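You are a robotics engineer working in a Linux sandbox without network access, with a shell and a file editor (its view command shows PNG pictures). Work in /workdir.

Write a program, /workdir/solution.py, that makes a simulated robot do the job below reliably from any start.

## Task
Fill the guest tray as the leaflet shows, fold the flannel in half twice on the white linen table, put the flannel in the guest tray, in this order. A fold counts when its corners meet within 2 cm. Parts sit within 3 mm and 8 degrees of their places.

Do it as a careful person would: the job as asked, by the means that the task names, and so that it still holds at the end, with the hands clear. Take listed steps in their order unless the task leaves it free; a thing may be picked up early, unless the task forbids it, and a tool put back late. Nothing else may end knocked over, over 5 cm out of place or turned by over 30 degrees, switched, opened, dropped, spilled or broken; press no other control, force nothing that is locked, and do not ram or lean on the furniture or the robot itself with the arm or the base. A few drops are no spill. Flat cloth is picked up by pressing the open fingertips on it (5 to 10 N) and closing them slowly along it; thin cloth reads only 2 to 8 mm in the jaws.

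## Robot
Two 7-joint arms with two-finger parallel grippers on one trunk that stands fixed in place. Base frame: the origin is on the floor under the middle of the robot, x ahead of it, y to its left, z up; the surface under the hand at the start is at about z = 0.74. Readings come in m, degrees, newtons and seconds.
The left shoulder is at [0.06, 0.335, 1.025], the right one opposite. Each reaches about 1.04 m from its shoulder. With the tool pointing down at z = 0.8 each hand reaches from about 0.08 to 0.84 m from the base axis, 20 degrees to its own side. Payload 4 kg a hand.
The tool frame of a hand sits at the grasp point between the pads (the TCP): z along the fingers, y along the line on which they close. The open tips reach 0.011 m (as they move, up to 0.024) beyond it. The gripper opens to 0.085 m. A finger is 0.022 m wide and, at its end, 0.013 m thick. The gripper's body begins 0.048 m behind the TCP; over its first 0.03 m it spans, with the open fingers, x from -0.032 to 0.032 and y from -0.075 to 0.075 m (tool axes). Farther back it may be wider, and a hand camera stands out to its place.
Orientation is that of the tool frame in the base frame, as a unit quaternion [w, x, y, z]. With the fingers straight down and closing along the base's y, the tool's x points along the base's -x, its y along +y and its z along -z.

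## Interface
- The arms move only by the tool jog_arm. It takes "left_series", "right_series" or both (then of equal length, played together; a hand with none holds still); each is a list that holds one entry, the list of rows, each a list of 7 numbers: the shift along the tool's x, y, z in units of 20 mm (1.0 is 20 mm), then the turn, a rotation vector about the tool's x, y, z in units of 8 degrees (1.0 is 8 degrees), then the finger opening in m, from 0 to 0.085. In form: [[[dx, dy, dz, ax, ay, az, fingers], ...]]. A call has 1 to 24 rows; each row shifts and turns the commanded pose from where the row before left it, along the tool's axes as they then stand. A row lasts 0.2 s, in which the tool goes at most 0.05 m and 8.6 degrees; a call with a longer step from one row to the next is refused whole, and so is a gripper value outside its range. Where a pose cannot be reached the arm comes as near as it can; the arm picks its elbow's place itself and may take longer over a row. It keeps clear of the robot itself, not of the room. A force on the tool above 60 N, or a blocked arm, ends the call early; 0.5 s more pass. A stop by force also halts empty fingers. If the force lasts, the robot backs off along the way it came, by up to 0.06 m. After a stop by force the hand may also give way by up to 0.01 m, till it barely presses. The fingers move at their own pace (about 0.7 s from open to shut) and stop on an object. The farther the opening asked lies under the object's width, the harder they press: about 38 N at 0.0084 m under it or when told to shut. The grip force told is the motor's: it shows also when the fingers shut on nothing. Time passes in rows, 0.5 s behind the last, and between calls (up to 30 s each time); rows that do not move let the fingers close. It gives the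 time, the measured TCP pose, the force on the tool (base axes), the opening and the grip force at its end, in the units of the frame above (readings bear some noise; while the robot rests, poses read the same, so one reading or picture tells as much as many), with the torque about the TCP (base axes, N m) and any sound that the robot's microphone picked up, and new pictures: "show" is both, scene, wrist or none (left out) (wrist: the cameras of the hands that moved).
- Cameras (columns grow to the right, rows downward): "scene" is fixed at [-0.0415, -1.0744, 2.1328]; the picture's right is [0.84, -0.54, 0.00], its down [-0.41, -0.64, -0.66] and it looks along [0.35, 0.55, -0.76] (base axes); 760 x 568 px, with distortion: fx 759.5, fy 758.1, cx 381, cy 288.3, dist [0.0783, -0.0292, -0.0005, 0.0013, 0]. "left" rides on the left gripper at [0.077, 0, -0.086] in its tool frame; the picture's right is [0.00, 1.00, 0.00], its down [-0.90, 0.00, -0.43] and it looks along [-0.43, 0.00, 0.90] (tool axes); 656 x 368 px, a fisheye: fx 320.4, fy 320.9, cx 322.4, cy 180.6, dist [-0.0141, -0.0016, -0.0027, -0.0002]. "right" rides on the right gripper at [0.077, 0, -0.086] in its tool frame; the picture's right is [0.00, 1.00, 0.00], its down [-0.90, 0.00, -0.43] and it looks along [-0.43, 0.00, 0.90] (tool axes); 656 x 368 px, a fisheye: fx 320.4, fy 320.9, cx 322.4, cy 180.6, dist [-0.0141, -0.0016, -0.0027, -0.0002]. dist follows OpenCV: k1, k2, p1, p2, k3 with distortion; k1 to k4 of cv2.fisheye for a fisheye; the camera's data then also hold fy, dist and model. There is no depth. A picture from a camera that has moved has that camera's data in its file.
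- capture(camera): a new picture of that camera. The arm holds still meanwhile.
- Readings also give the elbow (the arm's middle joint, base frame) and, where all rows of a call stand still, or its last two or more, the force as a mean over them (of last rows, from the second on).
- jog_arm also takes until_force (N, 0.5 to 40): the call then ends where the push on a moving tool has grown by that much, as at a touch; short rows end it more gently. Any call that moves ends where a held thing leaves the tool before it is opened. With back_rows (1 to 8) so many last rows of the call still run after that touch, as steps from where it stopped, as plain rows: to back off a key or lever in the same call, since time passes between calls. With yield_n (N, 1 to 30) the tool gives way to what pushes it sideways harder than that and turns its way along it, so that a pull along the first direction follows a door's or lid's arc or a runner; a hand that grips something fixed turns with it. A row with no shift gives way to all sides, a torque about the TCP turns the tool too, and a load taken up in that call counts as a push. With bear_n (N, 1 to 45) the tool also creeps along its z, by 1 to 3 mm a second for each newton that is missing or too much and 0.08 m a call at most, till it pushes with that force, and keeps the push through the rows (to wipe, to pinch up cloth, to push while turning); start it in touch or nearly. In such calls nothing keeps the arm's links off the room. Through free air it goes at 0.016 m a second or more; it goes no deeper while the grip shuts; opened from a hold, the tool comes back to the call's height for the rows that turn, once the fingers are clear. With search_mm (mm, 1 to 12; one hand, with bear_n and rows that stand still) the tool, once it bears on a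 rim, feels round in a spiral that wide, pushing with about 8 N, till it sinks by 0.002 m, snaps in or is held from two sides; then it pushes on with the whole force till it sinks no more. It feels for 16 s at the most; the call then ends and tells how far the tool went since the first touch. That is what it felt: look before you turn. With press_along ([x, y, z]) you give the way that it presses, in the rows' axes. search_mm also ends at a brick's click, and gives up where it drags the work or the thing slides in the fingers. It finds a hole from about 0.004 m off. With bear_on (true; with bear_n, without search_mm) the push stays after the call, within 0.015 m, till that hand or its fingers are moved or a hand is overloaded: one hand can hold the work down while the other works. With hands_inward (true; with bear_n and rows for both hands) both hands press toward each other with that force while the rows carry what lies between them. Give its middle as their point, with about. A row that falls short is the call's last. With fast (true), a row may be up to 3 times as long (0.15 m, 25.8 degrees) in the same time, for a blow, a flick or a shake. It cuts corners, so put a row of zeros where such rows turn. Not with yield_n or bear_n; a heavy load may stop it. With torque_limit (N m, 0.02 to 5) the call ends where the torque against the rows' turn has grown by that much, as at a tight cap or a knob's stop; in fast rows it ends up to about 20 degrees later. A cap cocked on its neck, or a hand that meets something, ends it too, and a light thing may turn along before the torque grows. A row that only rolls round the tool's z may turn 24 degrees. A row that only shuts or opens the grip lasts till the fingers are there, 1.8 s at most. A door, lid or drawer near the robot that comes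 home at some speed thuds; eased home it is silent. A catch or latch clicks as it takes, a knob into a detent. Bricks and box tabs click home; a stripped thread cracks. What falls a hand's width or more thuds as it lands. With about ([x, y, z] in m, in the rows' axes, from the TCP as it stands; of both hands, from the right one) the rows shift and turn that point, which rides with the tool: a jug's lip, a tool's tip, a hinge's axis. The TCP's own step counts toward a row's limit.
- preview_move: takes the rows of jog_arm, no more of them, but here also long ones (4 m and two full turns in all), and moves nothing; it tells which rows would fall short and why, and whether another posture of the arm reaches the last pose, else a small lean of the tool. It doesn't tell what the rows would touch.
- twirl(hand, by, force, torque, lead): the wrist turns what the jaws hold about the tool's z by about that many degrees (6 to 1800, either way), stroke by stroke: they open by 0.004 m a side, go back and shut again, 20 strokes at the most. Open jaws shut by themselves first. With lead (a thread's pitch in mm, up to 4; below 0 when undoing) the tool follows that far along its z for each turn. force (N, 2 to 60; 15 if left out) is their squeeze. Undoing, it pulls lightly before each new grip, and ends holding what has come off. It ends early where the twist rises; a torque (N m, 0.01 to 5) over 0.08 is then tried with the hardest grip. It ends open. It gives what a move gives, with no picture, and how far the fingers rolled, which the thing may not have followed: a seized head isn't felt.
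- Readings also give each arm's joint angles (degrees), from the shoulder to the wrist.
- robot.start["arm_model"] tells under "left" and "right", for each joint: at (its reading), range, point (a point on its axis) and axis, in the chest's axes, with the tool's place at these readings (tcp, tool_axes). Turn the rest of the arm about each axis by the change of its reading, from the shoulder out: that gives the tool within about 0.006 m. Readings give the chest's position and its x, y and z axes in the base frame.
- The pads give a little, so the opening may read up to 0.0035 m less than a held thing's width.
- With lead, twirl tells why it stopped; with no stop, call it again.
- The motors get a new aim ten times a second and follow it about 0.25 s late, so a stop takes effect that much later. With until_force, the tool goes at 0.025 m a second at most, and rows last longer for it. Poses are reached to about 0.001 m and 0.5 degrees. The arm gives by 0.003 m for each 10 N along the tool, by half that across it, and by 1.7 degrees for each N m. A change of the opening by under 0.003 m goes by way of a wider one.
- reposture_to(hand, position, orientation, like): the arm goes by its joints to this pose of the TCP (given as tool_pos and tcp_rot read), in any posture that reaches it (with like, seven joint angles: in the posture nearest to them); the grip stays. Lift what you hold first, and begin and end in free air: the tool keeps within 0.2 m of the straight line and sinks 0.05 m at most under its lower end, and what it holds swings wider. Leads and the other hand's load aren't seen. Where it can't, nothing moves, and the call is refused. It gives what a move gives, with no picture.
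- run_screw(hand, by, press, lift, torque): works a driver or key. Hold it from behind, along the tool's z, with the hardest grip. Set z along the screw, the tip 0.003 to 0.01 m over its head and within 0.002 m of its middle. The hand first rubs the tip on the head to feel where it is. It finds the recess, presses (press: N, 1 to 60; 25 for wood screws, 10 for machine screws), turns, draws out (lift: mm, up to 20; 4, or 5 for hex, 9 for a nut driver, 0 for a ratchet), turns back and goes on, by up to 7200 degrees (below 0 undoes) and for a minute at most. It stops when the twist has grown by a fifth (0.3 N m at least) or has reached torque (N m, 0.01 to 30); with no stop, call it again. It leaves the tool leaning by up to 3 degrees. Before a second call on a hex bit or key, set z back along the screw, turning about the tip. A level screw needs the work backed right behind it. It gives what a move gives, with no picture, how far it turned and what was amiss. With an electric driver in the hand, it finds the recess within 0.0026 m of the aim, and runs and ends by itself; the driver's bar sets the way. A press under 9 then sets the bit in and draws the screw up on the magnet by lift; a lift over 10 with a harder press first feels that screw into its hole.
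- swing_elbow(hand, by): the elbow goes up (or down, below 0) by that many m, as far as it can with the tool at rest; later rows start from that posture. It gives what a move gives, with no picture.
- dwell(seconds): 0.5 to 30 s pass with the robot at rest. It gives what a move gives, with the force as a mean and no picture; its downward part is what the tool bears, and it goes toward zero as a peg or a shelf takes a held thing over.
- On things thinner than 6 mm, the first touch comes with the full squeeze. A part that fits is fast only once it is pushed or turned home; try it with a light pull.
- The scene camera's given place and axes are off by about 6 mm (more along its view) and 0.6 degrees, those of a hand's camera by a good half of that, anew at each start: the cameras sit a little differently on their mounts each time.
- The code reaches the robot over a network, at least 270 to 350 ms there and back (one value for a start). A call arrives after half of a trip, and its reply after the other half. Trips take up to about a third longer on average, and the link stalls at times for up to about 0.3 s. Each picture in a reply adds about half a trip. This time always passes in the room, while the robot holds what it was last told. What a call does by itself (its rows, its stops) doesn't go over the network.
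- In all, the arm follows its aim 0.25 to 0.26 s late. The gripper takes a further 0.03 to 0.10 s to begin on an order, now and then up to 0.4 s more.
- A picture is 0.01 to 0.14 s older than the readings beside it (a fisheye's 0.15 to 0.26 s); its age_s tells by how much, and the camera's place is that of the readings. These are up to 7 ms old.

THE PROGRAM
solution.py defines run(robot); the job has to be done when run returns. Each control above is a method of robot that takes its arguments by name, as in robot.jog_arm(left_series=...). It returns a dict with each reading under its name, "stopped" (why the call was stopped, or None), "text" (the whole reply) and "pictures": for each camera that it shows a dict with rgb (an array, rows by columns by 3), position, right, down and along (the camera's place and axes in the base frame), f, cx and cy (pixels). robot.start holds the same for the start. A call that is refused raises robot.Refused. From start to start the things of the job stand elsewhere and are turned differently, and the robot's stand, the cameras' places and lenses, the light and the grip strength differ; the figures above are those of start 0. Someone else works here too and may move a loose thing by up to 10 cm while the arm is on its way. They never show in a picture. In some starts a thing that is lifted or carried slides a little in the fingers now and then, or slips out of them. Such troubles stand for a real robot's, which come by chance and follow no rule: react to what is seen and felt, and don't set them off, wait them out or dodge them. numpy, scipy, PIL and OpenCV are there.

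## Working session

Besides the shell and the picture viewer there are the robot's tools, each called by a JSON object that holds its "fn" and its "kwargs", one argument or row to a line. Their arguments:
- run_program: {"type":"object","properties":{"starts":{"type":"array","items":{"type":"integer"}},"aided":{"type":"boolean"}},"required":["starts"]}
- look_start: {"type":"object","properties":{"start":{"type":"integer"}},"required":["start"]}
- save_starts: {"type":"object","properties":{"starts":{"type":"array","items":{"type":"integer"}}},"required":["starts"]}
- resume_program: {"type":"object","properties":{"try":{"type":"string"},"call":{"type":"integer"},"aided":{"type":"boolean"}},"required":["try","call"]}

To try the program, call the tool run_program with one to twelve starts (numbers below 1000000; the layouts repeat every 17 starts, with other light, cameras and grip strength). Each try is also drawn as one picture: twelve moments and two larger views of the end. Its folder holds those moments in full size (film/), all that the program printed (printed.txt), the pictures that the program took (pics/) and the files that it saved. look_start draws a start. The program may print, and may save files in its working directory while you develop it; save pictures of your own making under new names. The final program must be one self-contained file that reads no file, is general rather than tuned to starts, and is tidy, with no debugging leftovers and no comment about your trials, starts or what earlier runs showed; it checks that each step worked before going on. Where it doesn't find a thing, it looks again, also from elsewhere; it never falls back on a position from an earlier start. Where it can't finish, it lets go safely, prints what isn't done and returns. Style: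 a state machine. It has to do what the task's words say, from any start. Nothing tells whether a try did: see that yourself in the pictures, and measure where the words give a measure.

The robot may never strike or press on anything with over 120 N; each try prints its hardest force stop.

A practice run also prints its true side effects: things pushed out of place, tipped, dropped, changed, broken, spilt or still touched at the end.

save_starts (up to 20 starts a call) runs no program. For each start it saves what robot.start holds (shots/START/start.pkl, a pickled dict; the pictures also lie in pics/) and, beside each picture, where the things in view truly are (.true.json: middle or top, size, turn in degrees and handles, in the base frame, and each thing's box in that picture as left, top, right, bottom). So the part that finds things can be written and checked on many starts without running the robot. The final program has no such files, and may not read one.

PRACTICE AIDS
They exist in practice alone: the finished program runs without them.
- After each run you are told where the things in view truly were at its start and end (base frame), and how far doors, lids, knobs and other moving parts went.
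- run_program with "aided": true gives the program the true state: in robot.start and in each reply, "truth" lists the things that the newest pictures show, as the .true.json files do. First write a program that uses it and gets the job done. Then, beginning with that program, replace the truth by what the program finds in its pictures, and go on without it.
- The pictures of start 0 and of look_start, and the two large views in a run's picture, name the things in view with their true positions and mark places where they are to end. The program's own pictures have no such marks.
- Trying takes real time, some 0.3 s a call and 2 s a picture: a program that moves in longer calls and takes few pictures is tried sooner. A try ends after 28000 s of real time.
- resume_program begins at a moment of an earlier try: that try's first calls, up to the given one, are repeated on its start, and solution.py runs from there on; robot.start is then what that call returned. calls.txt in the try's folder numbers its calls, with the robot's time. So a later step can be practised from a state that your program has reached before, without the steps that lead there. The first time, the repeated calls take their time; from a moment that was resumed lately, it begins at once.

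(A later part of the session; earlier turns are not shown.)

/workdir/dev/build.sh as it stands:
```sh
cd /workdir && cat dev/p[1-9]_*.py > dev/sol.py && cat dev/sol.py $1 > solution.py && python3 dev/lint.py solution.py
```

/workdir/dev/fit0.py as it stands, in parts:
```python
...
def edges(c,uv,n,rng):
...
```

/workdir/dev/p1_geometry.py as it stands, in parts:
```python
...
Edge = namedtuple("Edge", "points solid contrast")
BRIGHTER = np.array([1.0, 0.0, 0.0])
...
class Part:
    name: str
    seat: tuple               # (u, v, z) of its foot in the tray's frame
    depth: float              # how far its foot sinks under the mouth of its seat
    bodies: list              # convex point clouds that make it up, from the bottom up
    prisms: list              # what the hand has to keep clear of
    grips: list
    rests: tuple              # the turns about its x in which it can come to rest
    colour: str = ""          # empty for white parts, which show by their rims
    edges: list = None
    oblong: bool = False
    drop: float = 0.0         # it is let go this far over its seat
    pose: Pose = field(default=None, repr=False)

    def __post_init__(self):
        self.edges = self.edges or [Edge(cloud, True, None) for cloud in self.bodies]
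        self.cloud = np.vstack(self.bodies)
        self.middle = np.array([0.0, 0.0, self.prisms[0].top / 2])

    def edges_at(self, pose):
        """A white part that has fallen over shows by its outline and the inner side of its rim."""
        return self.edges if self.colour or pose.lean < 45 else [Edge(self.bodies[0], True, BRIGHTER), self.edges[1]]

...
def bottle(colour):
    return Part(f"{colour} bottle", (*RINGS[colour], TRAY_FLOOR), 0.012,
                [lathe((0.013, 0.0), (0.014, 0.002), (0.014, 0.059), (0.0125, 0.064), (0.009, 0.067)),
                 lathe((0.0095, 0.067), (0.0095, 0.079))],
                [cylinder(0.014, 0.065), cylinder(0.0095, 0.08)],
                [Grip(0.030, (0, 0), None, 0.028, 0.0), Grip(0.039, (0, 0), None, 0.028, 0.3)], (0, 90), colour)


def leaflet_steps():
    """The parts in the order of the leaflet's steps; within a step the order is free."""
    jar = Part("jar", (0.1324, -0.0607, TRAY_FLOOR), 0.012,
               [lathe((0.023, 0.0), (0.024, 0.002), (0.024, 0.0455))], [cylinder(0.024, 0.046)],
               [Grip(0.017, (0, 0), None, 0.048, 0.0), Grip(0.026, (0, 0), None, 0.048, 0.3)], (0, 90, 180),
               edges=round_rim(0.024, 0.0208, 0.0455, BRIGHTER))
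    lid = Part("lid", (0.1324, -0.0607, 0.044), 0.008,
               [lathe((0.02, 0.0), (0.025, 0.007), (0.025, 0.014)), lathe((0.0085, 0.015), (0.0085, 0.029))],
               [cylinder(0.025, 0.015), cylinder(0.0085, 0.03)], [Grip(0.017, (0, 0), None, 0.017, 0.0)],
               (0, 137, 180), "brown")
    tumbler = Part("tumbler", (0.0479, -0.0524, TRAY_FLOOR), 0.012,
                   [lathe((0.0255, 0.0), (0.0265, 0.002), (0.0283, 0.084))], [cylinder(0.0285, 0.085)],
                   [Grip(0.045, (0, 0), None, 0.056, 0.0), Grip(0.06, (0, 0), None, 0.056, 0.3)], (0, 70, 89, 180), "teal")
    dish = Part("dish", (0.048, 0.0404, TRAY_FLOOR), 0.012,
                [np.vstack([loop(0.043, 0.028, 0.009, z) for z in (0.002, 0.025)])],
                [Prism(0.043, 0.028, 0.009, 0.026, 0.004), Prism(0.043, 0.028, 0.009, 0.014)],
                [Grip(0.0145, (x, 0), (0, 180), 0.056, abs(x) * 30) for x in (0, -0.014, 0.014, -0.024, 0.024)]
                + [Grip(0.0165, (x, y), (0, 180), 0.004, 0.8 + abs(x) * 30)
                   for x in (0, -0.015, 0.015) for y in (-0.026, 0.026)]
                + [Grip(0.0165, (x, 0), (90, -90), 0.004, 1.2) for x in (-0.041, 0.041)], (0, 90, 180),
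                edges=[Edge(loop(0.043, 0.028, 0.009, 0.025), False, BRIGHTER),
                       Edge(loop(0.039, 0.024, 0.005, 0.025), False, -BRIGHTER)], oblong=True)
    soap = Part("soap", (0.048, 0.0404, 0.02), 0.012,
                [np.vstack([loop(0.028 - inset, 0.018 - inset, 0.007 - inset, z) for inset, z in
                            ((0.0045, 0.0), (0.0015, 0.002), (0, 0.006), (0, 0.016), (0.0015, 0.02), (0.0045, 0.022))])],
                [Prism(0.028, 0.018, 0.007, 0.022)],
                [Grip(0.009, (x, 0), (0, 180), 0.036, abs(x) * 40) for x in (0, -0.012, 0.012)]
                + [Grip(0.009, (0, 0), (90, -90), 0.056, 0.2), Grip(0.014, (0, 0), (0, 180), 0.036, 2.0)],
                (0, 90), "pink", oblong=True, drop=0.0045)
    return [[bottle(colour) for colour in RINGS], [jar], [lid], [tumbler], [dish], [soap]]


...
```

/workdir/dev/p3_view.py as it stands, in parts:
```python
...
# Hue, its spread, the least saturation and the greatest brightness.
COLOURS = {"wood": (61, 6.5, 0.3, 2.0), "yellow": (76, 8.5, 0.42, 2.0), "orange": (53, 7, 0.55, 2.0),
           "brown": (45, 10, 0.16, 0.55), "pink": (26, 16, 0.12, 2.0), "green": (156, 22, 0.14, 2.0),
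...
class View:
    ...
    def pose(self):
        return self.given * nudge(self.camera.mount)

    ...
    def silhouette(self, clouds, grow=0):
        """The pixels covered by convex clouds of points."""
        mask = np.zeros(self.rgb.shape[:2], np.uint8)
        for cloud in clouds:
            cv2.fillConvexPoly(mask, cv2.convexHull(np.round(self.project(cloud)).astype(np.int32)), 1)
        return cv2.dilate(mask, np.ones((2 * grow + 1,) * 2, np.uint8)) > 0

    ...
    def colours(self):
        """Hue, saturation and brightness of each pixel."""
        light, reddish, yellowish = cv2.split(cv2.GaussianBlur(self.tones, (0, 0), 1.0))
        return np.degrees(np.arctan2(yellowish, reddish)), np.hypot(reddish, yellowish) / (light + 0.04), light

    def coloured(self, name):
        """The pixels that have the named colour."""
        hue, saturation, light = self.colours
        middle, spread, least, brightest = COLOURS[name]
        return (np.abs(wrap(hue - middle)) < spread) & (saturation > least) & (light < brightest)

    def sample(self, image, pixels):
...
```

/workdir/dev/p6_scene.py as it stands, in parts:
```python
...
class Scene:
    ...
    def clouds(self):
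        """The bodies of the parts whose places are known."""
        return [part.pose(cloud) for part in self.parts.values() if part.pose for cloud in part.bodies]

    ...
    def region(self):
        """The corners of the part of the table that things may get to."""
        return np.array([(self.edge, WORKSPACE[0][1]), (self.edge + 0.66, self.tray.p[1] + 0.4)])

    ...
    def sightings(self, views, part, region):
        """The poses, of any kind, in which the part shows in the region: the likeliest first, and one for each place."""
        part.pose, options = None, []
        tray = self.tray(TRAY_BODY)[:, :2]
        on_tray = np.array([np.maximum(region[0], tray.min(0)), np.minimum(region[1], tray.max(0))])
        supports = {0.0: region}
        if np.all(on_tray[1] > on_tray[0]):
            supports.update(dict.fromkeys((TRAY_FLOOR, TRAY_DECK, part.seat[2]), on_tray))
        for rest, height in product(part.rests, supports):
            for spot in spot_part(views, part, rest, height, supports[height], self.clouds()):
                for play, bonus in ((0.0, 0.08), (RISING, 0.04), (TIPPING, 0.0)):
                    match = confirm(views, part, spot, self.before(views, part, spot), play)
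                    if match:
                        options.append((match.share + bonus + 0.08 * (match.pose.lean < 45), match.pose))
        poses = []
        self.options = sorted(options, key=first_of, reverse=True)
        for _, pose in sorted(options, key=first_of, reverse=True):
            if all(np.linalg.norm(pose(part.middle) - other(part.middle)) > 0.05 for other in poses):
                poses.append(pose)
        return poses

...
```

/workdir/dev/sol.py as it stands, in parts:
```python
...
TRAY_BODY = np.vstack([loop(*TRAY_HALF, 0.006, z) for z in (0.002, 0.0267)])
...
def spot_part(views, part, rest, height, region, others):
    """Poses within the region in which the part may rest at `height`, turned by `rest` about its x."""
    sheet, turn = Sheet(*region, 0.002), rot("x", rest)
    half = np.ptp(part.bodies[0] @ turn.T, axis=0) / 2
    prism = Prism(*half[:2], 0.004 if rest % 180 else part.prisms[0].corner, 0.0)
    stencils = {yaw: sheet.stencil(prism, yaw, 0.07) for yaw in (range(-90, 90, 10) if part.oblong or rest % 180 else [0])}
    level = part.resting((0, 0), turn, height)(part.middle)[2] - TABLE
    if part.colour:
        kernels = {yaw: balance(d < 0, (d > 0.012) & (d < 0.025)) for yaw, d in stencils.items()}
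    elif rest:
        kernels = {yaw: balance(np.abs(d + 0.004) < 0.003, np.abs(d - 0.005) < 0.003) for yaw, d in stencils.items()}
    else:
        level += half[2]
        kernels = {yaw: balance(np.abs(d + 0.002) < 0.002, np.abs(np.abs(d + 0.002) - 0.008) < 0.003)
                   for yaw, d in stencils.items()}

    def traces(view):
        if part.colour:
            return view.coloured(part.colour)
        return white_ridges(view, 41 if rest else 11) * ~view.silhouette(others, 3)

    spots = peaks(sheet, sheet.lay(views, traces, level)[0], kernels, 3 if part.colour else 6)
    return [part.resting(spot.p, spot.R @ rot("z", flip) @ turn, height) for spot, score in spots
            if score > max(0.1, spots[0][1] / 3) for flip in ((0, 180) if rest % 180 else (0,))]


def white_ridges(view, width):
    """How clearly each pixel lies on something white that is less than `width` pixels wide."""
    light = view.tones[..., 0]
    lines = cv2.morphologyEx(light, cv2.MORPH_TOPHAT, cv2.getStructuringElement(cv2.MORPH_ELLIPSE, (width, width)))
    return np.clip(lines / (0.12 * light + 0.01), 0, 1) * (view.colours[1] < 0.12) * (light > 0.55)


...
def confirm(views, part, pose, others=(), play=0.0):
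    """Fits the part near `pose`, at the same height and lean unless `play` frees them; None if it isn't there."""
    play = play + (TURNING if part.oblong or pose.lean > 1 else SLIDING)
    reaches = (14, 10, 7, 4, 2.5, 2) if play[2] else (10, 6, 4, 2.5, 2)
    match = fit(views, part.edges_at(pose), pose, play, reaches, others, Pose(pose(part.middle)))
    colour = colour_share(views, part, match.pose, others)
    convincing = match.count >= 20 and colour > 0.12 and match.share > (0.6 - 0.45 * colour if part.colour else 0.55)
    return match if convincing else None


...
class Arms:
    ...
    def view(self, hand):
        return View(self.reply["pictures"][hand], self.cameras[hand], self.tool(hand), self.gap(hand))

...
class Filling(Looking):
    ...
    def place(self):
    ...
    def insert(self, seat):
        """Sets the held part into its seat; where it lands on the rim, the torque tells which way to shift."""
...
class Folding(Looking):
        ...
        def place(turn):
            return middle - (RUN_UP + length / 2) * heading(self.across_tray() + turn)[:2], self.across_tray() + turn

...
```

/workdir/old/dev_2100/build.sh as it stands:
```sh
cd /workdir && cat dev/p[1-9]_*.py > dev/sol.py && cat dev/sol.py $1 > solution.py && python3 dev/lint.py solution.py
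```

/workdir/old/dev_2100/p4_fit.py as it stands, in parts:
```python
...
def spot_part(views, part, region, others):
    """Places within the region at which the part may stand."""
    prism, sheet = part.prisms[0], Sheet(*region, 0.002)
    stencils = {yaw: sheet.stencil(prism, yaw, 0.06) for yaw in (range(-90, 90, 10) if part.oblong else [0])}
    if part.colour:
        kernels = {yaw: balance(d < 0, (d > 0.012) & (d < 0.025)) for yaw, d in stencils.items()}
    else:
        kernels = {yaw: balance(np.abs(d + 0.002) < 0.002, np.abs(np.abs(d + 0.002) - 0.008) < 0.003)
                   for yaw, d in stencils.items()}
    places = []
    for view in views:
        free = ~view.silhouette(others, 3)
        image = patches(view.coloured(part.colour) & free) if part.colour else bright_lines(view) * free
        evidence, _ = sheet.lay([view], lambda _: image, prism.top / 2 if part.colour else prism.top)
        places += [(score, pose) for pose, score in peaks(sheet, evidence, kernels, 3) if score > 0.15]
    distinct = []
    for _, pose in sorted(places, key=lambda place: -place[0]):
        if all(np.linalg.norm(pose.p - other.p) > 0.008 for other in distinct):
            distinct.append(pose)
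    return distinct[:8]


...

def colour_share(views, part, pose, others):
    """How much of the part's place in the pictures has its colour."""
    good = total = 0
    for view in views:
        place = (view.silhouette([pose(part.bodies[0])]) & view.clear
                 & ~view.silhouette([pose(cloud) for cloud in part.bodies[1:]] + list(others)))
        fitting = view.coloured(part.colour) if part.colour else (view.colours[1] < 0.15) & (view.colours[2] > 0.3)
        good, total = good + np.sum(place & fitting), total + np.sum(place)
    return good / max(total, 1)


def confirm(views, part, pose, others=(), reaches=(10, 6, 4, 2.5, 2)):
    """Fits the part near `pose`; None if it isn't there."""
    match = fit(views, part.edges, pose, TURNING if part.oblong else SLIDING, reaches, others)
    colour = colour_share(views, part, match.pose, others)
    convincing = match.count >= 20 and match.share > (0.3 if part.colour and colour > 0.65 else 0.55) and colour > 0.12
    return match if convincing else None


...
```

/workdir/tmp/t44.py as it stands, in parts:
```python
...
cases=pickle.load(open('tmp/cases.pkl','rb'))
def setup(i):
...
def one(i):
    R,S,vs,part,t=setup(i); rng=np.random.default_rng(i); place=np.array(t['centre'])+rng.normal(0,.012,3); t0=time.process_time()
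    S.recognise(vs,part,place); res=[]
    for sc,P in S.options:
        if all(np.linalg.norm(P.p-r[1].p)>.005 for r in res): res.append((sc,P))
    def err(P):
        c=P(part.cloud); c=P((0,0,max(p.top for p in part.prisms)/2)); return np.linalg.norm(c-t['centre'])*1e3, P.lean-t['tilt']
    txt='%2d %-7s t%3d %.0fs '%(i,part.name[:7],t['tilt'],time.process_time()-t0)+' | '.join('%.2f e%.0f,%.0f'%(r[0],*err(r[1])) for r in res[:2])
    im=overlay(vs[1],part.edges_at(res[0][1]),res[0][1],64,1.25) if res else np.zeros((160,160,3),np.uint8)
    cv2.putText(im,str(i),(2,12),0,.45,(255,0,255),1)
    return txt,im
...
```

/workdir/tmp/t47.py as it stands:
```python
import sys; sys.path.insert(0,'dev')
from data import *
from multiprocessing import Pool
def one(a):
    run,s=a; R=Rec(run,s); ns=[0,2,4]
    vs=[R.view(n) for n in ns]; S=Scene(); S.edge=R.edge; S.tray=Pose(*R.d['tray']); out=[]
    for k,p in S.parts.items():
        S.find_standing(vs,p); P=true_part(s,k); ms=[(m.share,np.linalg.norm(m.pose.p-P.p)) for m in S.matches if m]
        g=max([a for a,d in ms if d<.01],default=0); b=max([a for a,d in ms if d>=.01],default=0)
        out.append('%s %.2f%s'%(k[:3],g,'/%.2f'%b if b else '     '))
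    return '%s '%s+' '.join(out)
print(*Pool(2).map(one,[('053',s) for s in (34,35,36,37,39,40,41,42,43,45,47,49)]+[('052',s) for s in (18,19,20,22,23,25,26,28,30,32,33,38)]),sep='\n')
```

View /workdir/tmp/a.png

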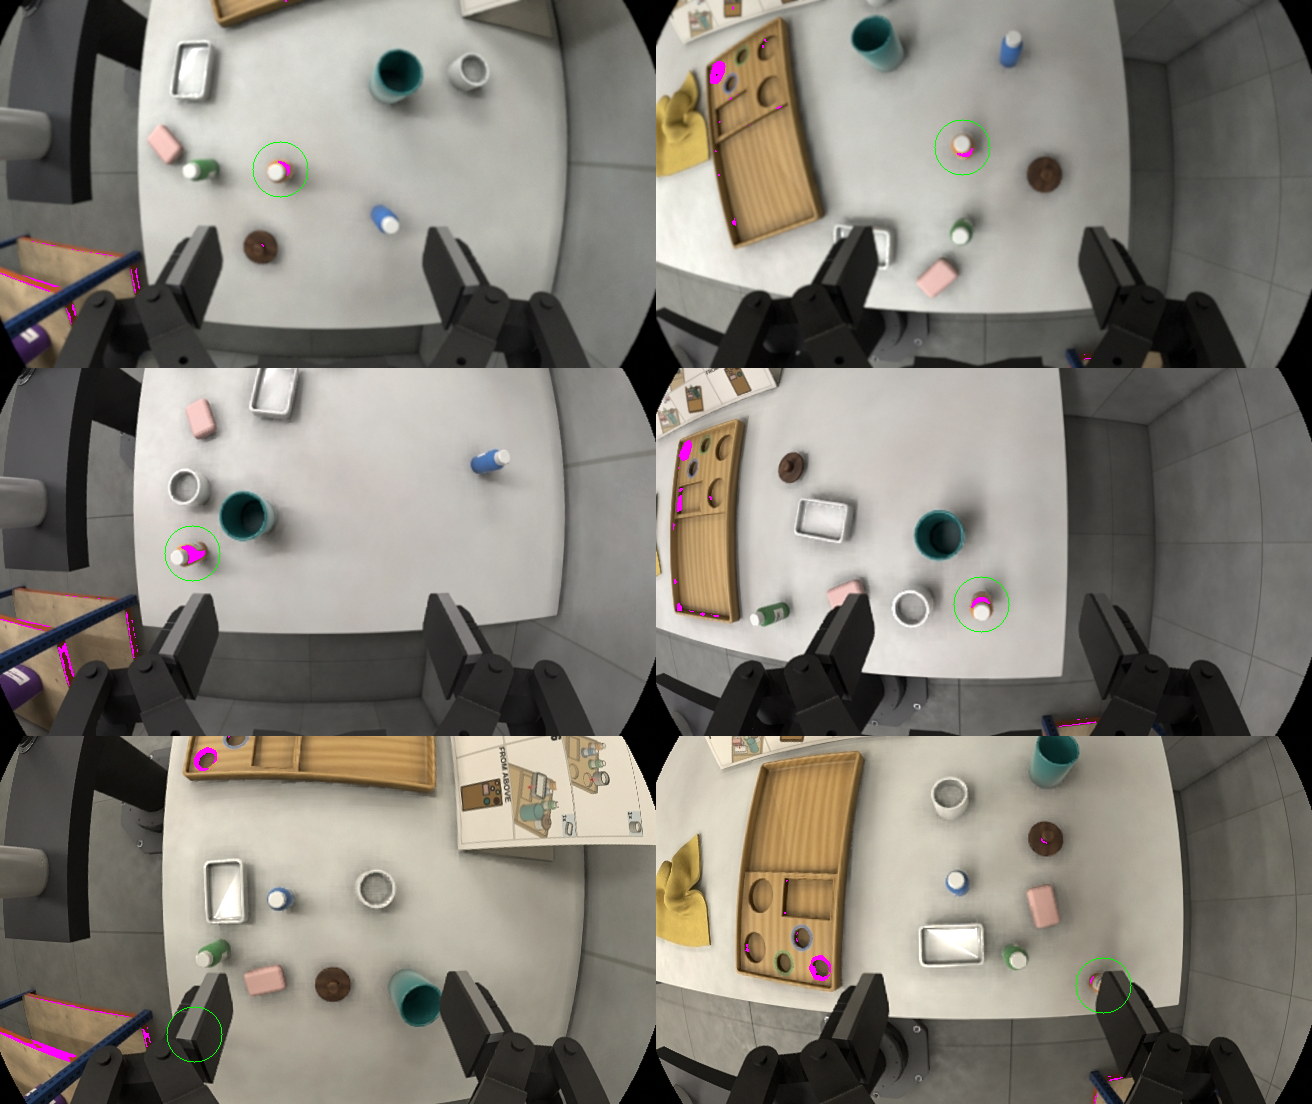

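```bash
cd /workdir; python3 - <<'E'
p='dev/p3_view.py'; s=open(p).read()
s=s.replace('"orange": (53, 7, 0.55, 2.0)','"orange": (53.5, 6.5, 0.4, 2.0)')
open(p,'w').write(s)
p='dev/p4_fit.py'; s=open(p).read()
s=s.replace('''        if part.colour:
            return view.coloured(part.colour)
        return white_ridges(view, 41 if rest else 11) * ~view.silhouette(others, 3)
''','''        image = view.coloured(part.colour) if part.colour else white_ridges(view, 41 if rest else 11)
        return image * ~view.silhouette(others, 3)
''').replace("if score > max(0.1, spots[0][1] / 3) for","if score > 0.1 for")
open(p,'w').write(s)
p='dev/p6_scene.py'; s=open(p).read()
s=s.replace('''            for spot in spot_part(views, part, rest, height, supports[height], self.clouds()):''','''            others = ([] if part.colour else self.clouds()) + ([] if height else [self.tray(TRAY_BODY)])
            for spot in spot_part(views, part, rest, height, supports[height], others):''')
open(p,'w').write(s)
s=open('/workdir/tmp/t44.py').read()
s=s.replace("S.recognise(vs,part,place)","S.sightings(vs,part,np.array([place[:2]-.07,place[:2]+.07]))")
open('/workdir/tmp/t44.py','w').write(s)
E
sh dev/build.sh; python3 tmp/t47.py | cut -c1-20 | tr '\n' ' '; time python3 tmp/t44.py | awk '{ for(i=1;i<=NF;i++) if ($i ~ /^e[0-9]/ && $(i-2) ~ /s$/) {split(substr($i,2),a,","); if (a[1]>2 || a[2]>5 || a[2]<-5 || $(i-1)<.68) bad=1}; if (bad || NF<16) print; bad=0}'
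cat > tmp/t45.py <<'E'
import sys; sys.path.insert(0,'dev'); sys.path.insert(0,'tmp')
from t44 import *
def two(i):
    R,S,vs,part,t=setup(i); v=R.view(cases[i][1]); part.pose=None; t0=time.process_time()
    pl=S.sightings([v]+vs[:1],part,S.region()); d=[np.linalg.norm(p(part.middle)[:2]-t['centre'][:2]) for p in pl]
    k=next((k for k,x in enumerate(d) if x<.04),None); sc=lambda p:max(s for s,P in S.options if P is p)
    return '%d %s:%s(%s/%s)%.0fs'%(i,part.name[:4],k,'-' if k is None else '%.2f'%sc(pl[k]),next(('%.2f'%sc(p) for p,x in zip(pl,d) if x>.04),'-'),time.process_time()-t0)
print(*Pool(2).map(two,range(len(cases))),sep='  ')
E
time python3 tmp/t45.py
```

```text
NO ATTR find_part 1301
NO ATTR find_part 1313
34 ora 0.72      gre 35 ora 0.91      gre 36 ora 0.86      gre 37 ora 0.95/0.42 gre 39 ora 0.81/0.32 gre 40 ora 0.93      gre 41 ora 0.90/0.45 gre 42 ora 0.89/0.29 gre 43 ora 0.87      gre 45 ora 0.00/0.46 gre 47 ora 0.92      gre 49 ora 0.87      gre 18 ora 0.86      gre 19 ora 0.89      gre 20 ora 0.87      gre 22 ora 0.92/0.38 gre 23 ora 0.87      gre 25 ora 0.93/0.27 gre 26 ora 0.84      gre 28 ora 0.00      gre 30 ora 0.93      gre 32 ora 0.94      gre 33 ora 0.86      gre 38 ora 0.88      gre 10 soap    t 35 2s 0.81 e4,-35 | 0.49 e6,70                11 green b t 90 2s 0.69 e1,0 | 0.55 e16,0
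36 lid     t137 3s 0.64 e8,-89 | 0.63 e2,-5                37 tumbler t  0 4s 0.99 e1,0 | 0.53 e5,178
44 dish    t180 6s 0.70 e3,0                               45 orange  t 75 2s 0.89 e1,-2 | 0.60 e17,28
46 green b t111 4s 0.85 e1,-1 | 0.68 e17,-39               47 blue bo t  0 4s 0.76 e3,4 | 0.63 e2,0
52 blue bo t  0 4s 0.68 e3,5 | 0.56 e5,0                   
0 gree:0(0.74/-)3s  1 blue:0(0.67/-)3s  2 jar:0(1.02/-)8s  3 lid:0(1.02/0.68)4s  4 dish:0(1.08/0.67)13s  5 gree:0(0.97/-)4s  6 blue:0(1.04/-)4s  7 lid:0(0.96/-)4s  8 tumb:0(0.89/0.43)9s  9 dish:0(1.07/0.65)13s  10 soap:0(1.10/-)4s  11 gree:0(0.72/-)3s  12 jar:0(0.94/0.65)10s  13 lid:0(0.91/-)5s  14 tumb:0(1.05/-)7s  15 soap:0(1.04/-)4s  16 oran:0(0.87/0.72)5s  17 gree:0(0.68/-)3s  18 blue:0(1.13/-)4s  19 jar:0(1.11/0.64)10s  20 lid:0(1.01/-)9s  21 tumb:0(0.92/-)5s  22 dish:0(1.07/0.75)12s  23 soap:0(1.00/-)4s  24 blue:0(0.90/-)4s  25 gree:0(0.67/-)3s  26 oran:0(0.90/0.78)5s  27 dish:0(1.07/0.84)12s  28 soap:0(1.10/-)4s  29 gree:0(0.85/-)4s  30 oran:0(0.88/0.73)5s  31 tumb:0(0.96/-)5s  32 dish:0(1.10/0.85)11s  33 soap:0(1.09/-)6s  34 blue:0(0.80/-)2s  35 jar:0(1.10/0.71)8s  36 lid:0(0.78/-)3s  37 tumb:0(0.99/-)4s  38 dish:0(1.09/0.78)8s  39 gree:0(0.85/-)3s  40 blue:0(0.72/-)4s  41 oran:0(1.05/0.67)5s  42 gree:0(0.85/-)4s  43 lid:0(1.13/-)4s  44 dish:0(0.79/0.66)11s  45 oran:2(0.68/0.76)6s  46 gree:0(0.86/-)4s  47 blue:0(0.83/-)3s  48 lid:0(1.02/-)3s  49 tumb:0(0.89/-)5s  50 soap:0(0.95/-)7s  51 gree:0(0.84/-)3s  52 blue:0(0.69/-)3s
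real	2m5.646s
user	4m5.911s
sys	0m1.909s

real	2m38.603s
user	5m4.986s
sys	0m0.699s
```

```bash
cd /workdir; python3 - <<'E'
p='dev/p4_fit.py'; s=open(p).read()
a=s.index('def colour_share'); b=s.index('def confirm')
s=s[:a]+'''def colour_share(views, part, pose, others):
    """How much of the part's place in the pictures has its colour: the least share for any of its bodies."""
    bodies, shares = [pose(cloud) for cloud in part.bodies], []
    for index, colour in enumerate(part.colours):
        places = [view.silhouette([bodies[index]]) & view.clear & ~view.silhouette(bodies[index + 1:] + list(others))
                  for view in views]
        good = sum(np.sum(place & view.coloured(colour)) for view, place in zip(views, places))
        shares.append(good / max(1, np.sum(places)))
    return min(shares)


'''+s[b:]
s=s.replace("    if part.colour:\n        kernels","    if not part.white:\n        kernels")
s=s.replace("image = view.coloured(part.colour) if part.colour else white_ridges(view, 41 if rest else 11)","image = white_ridges(view, 41 if rest else 11) if part.white else view.coloured(part.colours[0])")
s=s.replace("3 if part.colour else 6","6 if part.white else 3").replace("(0.6 - 0.45 * colour if part.colour else 0.55)","(0.55 if part.white else 0.6 - 0.45 * colour)")
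open(p,'w').write(s)
p='dev/p3_view.py'; s=open(p).read()
s=s.replace('''        hue, saturation, light = self.colours
        middle''','''        hue, saturation, light = self.colours
        if name == "white":
            return (saturation < 0.15) & (light > 0.3)
        middle''')
open(p,'w').write(s)
p='dev/p1_geometry.py'; s=open(p).read()
s=s.replace('''    colour: str = ""          # empty for white parts, which show by their rims
    edges: list = None
''','''    colours: tuple            # those of its bodies
    edges: list = None        # its outline, unless it is white and shows by its rim
''')
s=s.replace("(0, 90), colour)",'(0, 90), (colour, "white"))').replace('(0, 137, 180), "brown")','(0, 137, 180), ("brown",))').replace('180), "teal")','180), ("teal",))').replace('(0, 90), "pink",','(0, 90), ("pink",),')
s=s.replace("(0, 90, 180),\n               edges",'(0, 90, 180), ("white",),\n               edges').replace("(0, 90, 180),\n                edges",'(0, 90, 180), ("white",),\n                edges')
s=s.replace("        self.cloud = np.vstack","        self.white = self.colours[0] == \"white\"\n        self.cloud = np.vstack")
s=s.replace("return self.edges if self.colour or pose.lean < 45 else [Edge(self.bodies[0], True, BRIGHTER), self.edges[1]]","return [Edge(self.bodies[0], True, BRIGHTER), self.edges[1]] if self.white and pose.lean > 45 else self.edges")
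open(p,'w').write(s)
p='dev/p6_scene.py'; s=open(p).read()
s=s.replace("([] if part.colour else self.clouds())","(self.clouds() if part.white else [])")
open(p,'w').write(s)
E
grep -n "\.colour\b" dev/p*.py; sh dev/build.sh; sed -i 's/range(len(cases))),sep/[3,9,16,22,26,27,30,32,41,45,47,52]),sep/' tmp/t45.py; python3 tmp/t45.py;  python3 tmp/t47.py | cut -c1-46 | paste - - - 
```

```text
NO ATTR find_part 1304
NO ATTR find_part 1316
3 lid:0(1.02/0.68)4s  9 dish:0(1.07/0.65)11s  16 oran:0(0.87/0.72)5s  22 dish:0(1.07/0.75)10s  26 oran:0(0.90/0.78)6s  27 dish:0(1.07/0.84)12s  30 oran:0(0.88/0.60)5s  32 dish:0(1.10/0.85)11s  41 oran:0(1.05/0.65)6s  45 oran:0(0.68/0.62)6s  47 blue:0(0.83/-)3s  52 blue:0(0.69/-)3s
34 ora 0.72      gre 0.80      blu 0.90      j	35 ora 0.91      gre 0.96      blu 0.92      j	36 ora 0.86      gre 0.82      blu 0.80      j
37 ora 0.95      gre 0.90      blu 0.89      j	39 ora 0.81      gre 0.76      blu 0.79      j	40 ora 0.93      gre 0.84      blu 0.90      j
41 ora 0.90      gre 0.90      blu 0.85      j	42 ora 0.89      gre 0.88      blu 0.79      j	43 ora 0.87      gre 0.91      blu 0.87      j
45 ora 0.00      gre 0.84      blu 0.77      j	47 ora 0.92      gre 0.86      blu 0.83      j	49 ora 0.87      gre 0.81      blu 0.82      j
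18 ora 0.86      gre 0.85      blu 0.89      j	19 ora 0.89      gre 0.83      blu 0.92      j	20 ora 0.87      gre 0.85      blu 0.86      j
22 ora 0.92      gre 0.76      blu 0.87      j	23 ora 0.87      gre 0.87      blu 0.88      j	25 ora 0.93      gre 0.95      blu 0.87      j
26 ora 0.84      gre 0.92      blu 0.89      j	28 ora 0.00      gre 0.88      blu 0.76      j	30 ora 0.93      gre 0.89      blu 0.90      j
32 ora 0.94      gre 0.93      blu 0.88      j	33 ora 0.86      gre 0.94      blu 0.92      j	38 ora 0.88      gre 0.88      blu 0.88      j
```

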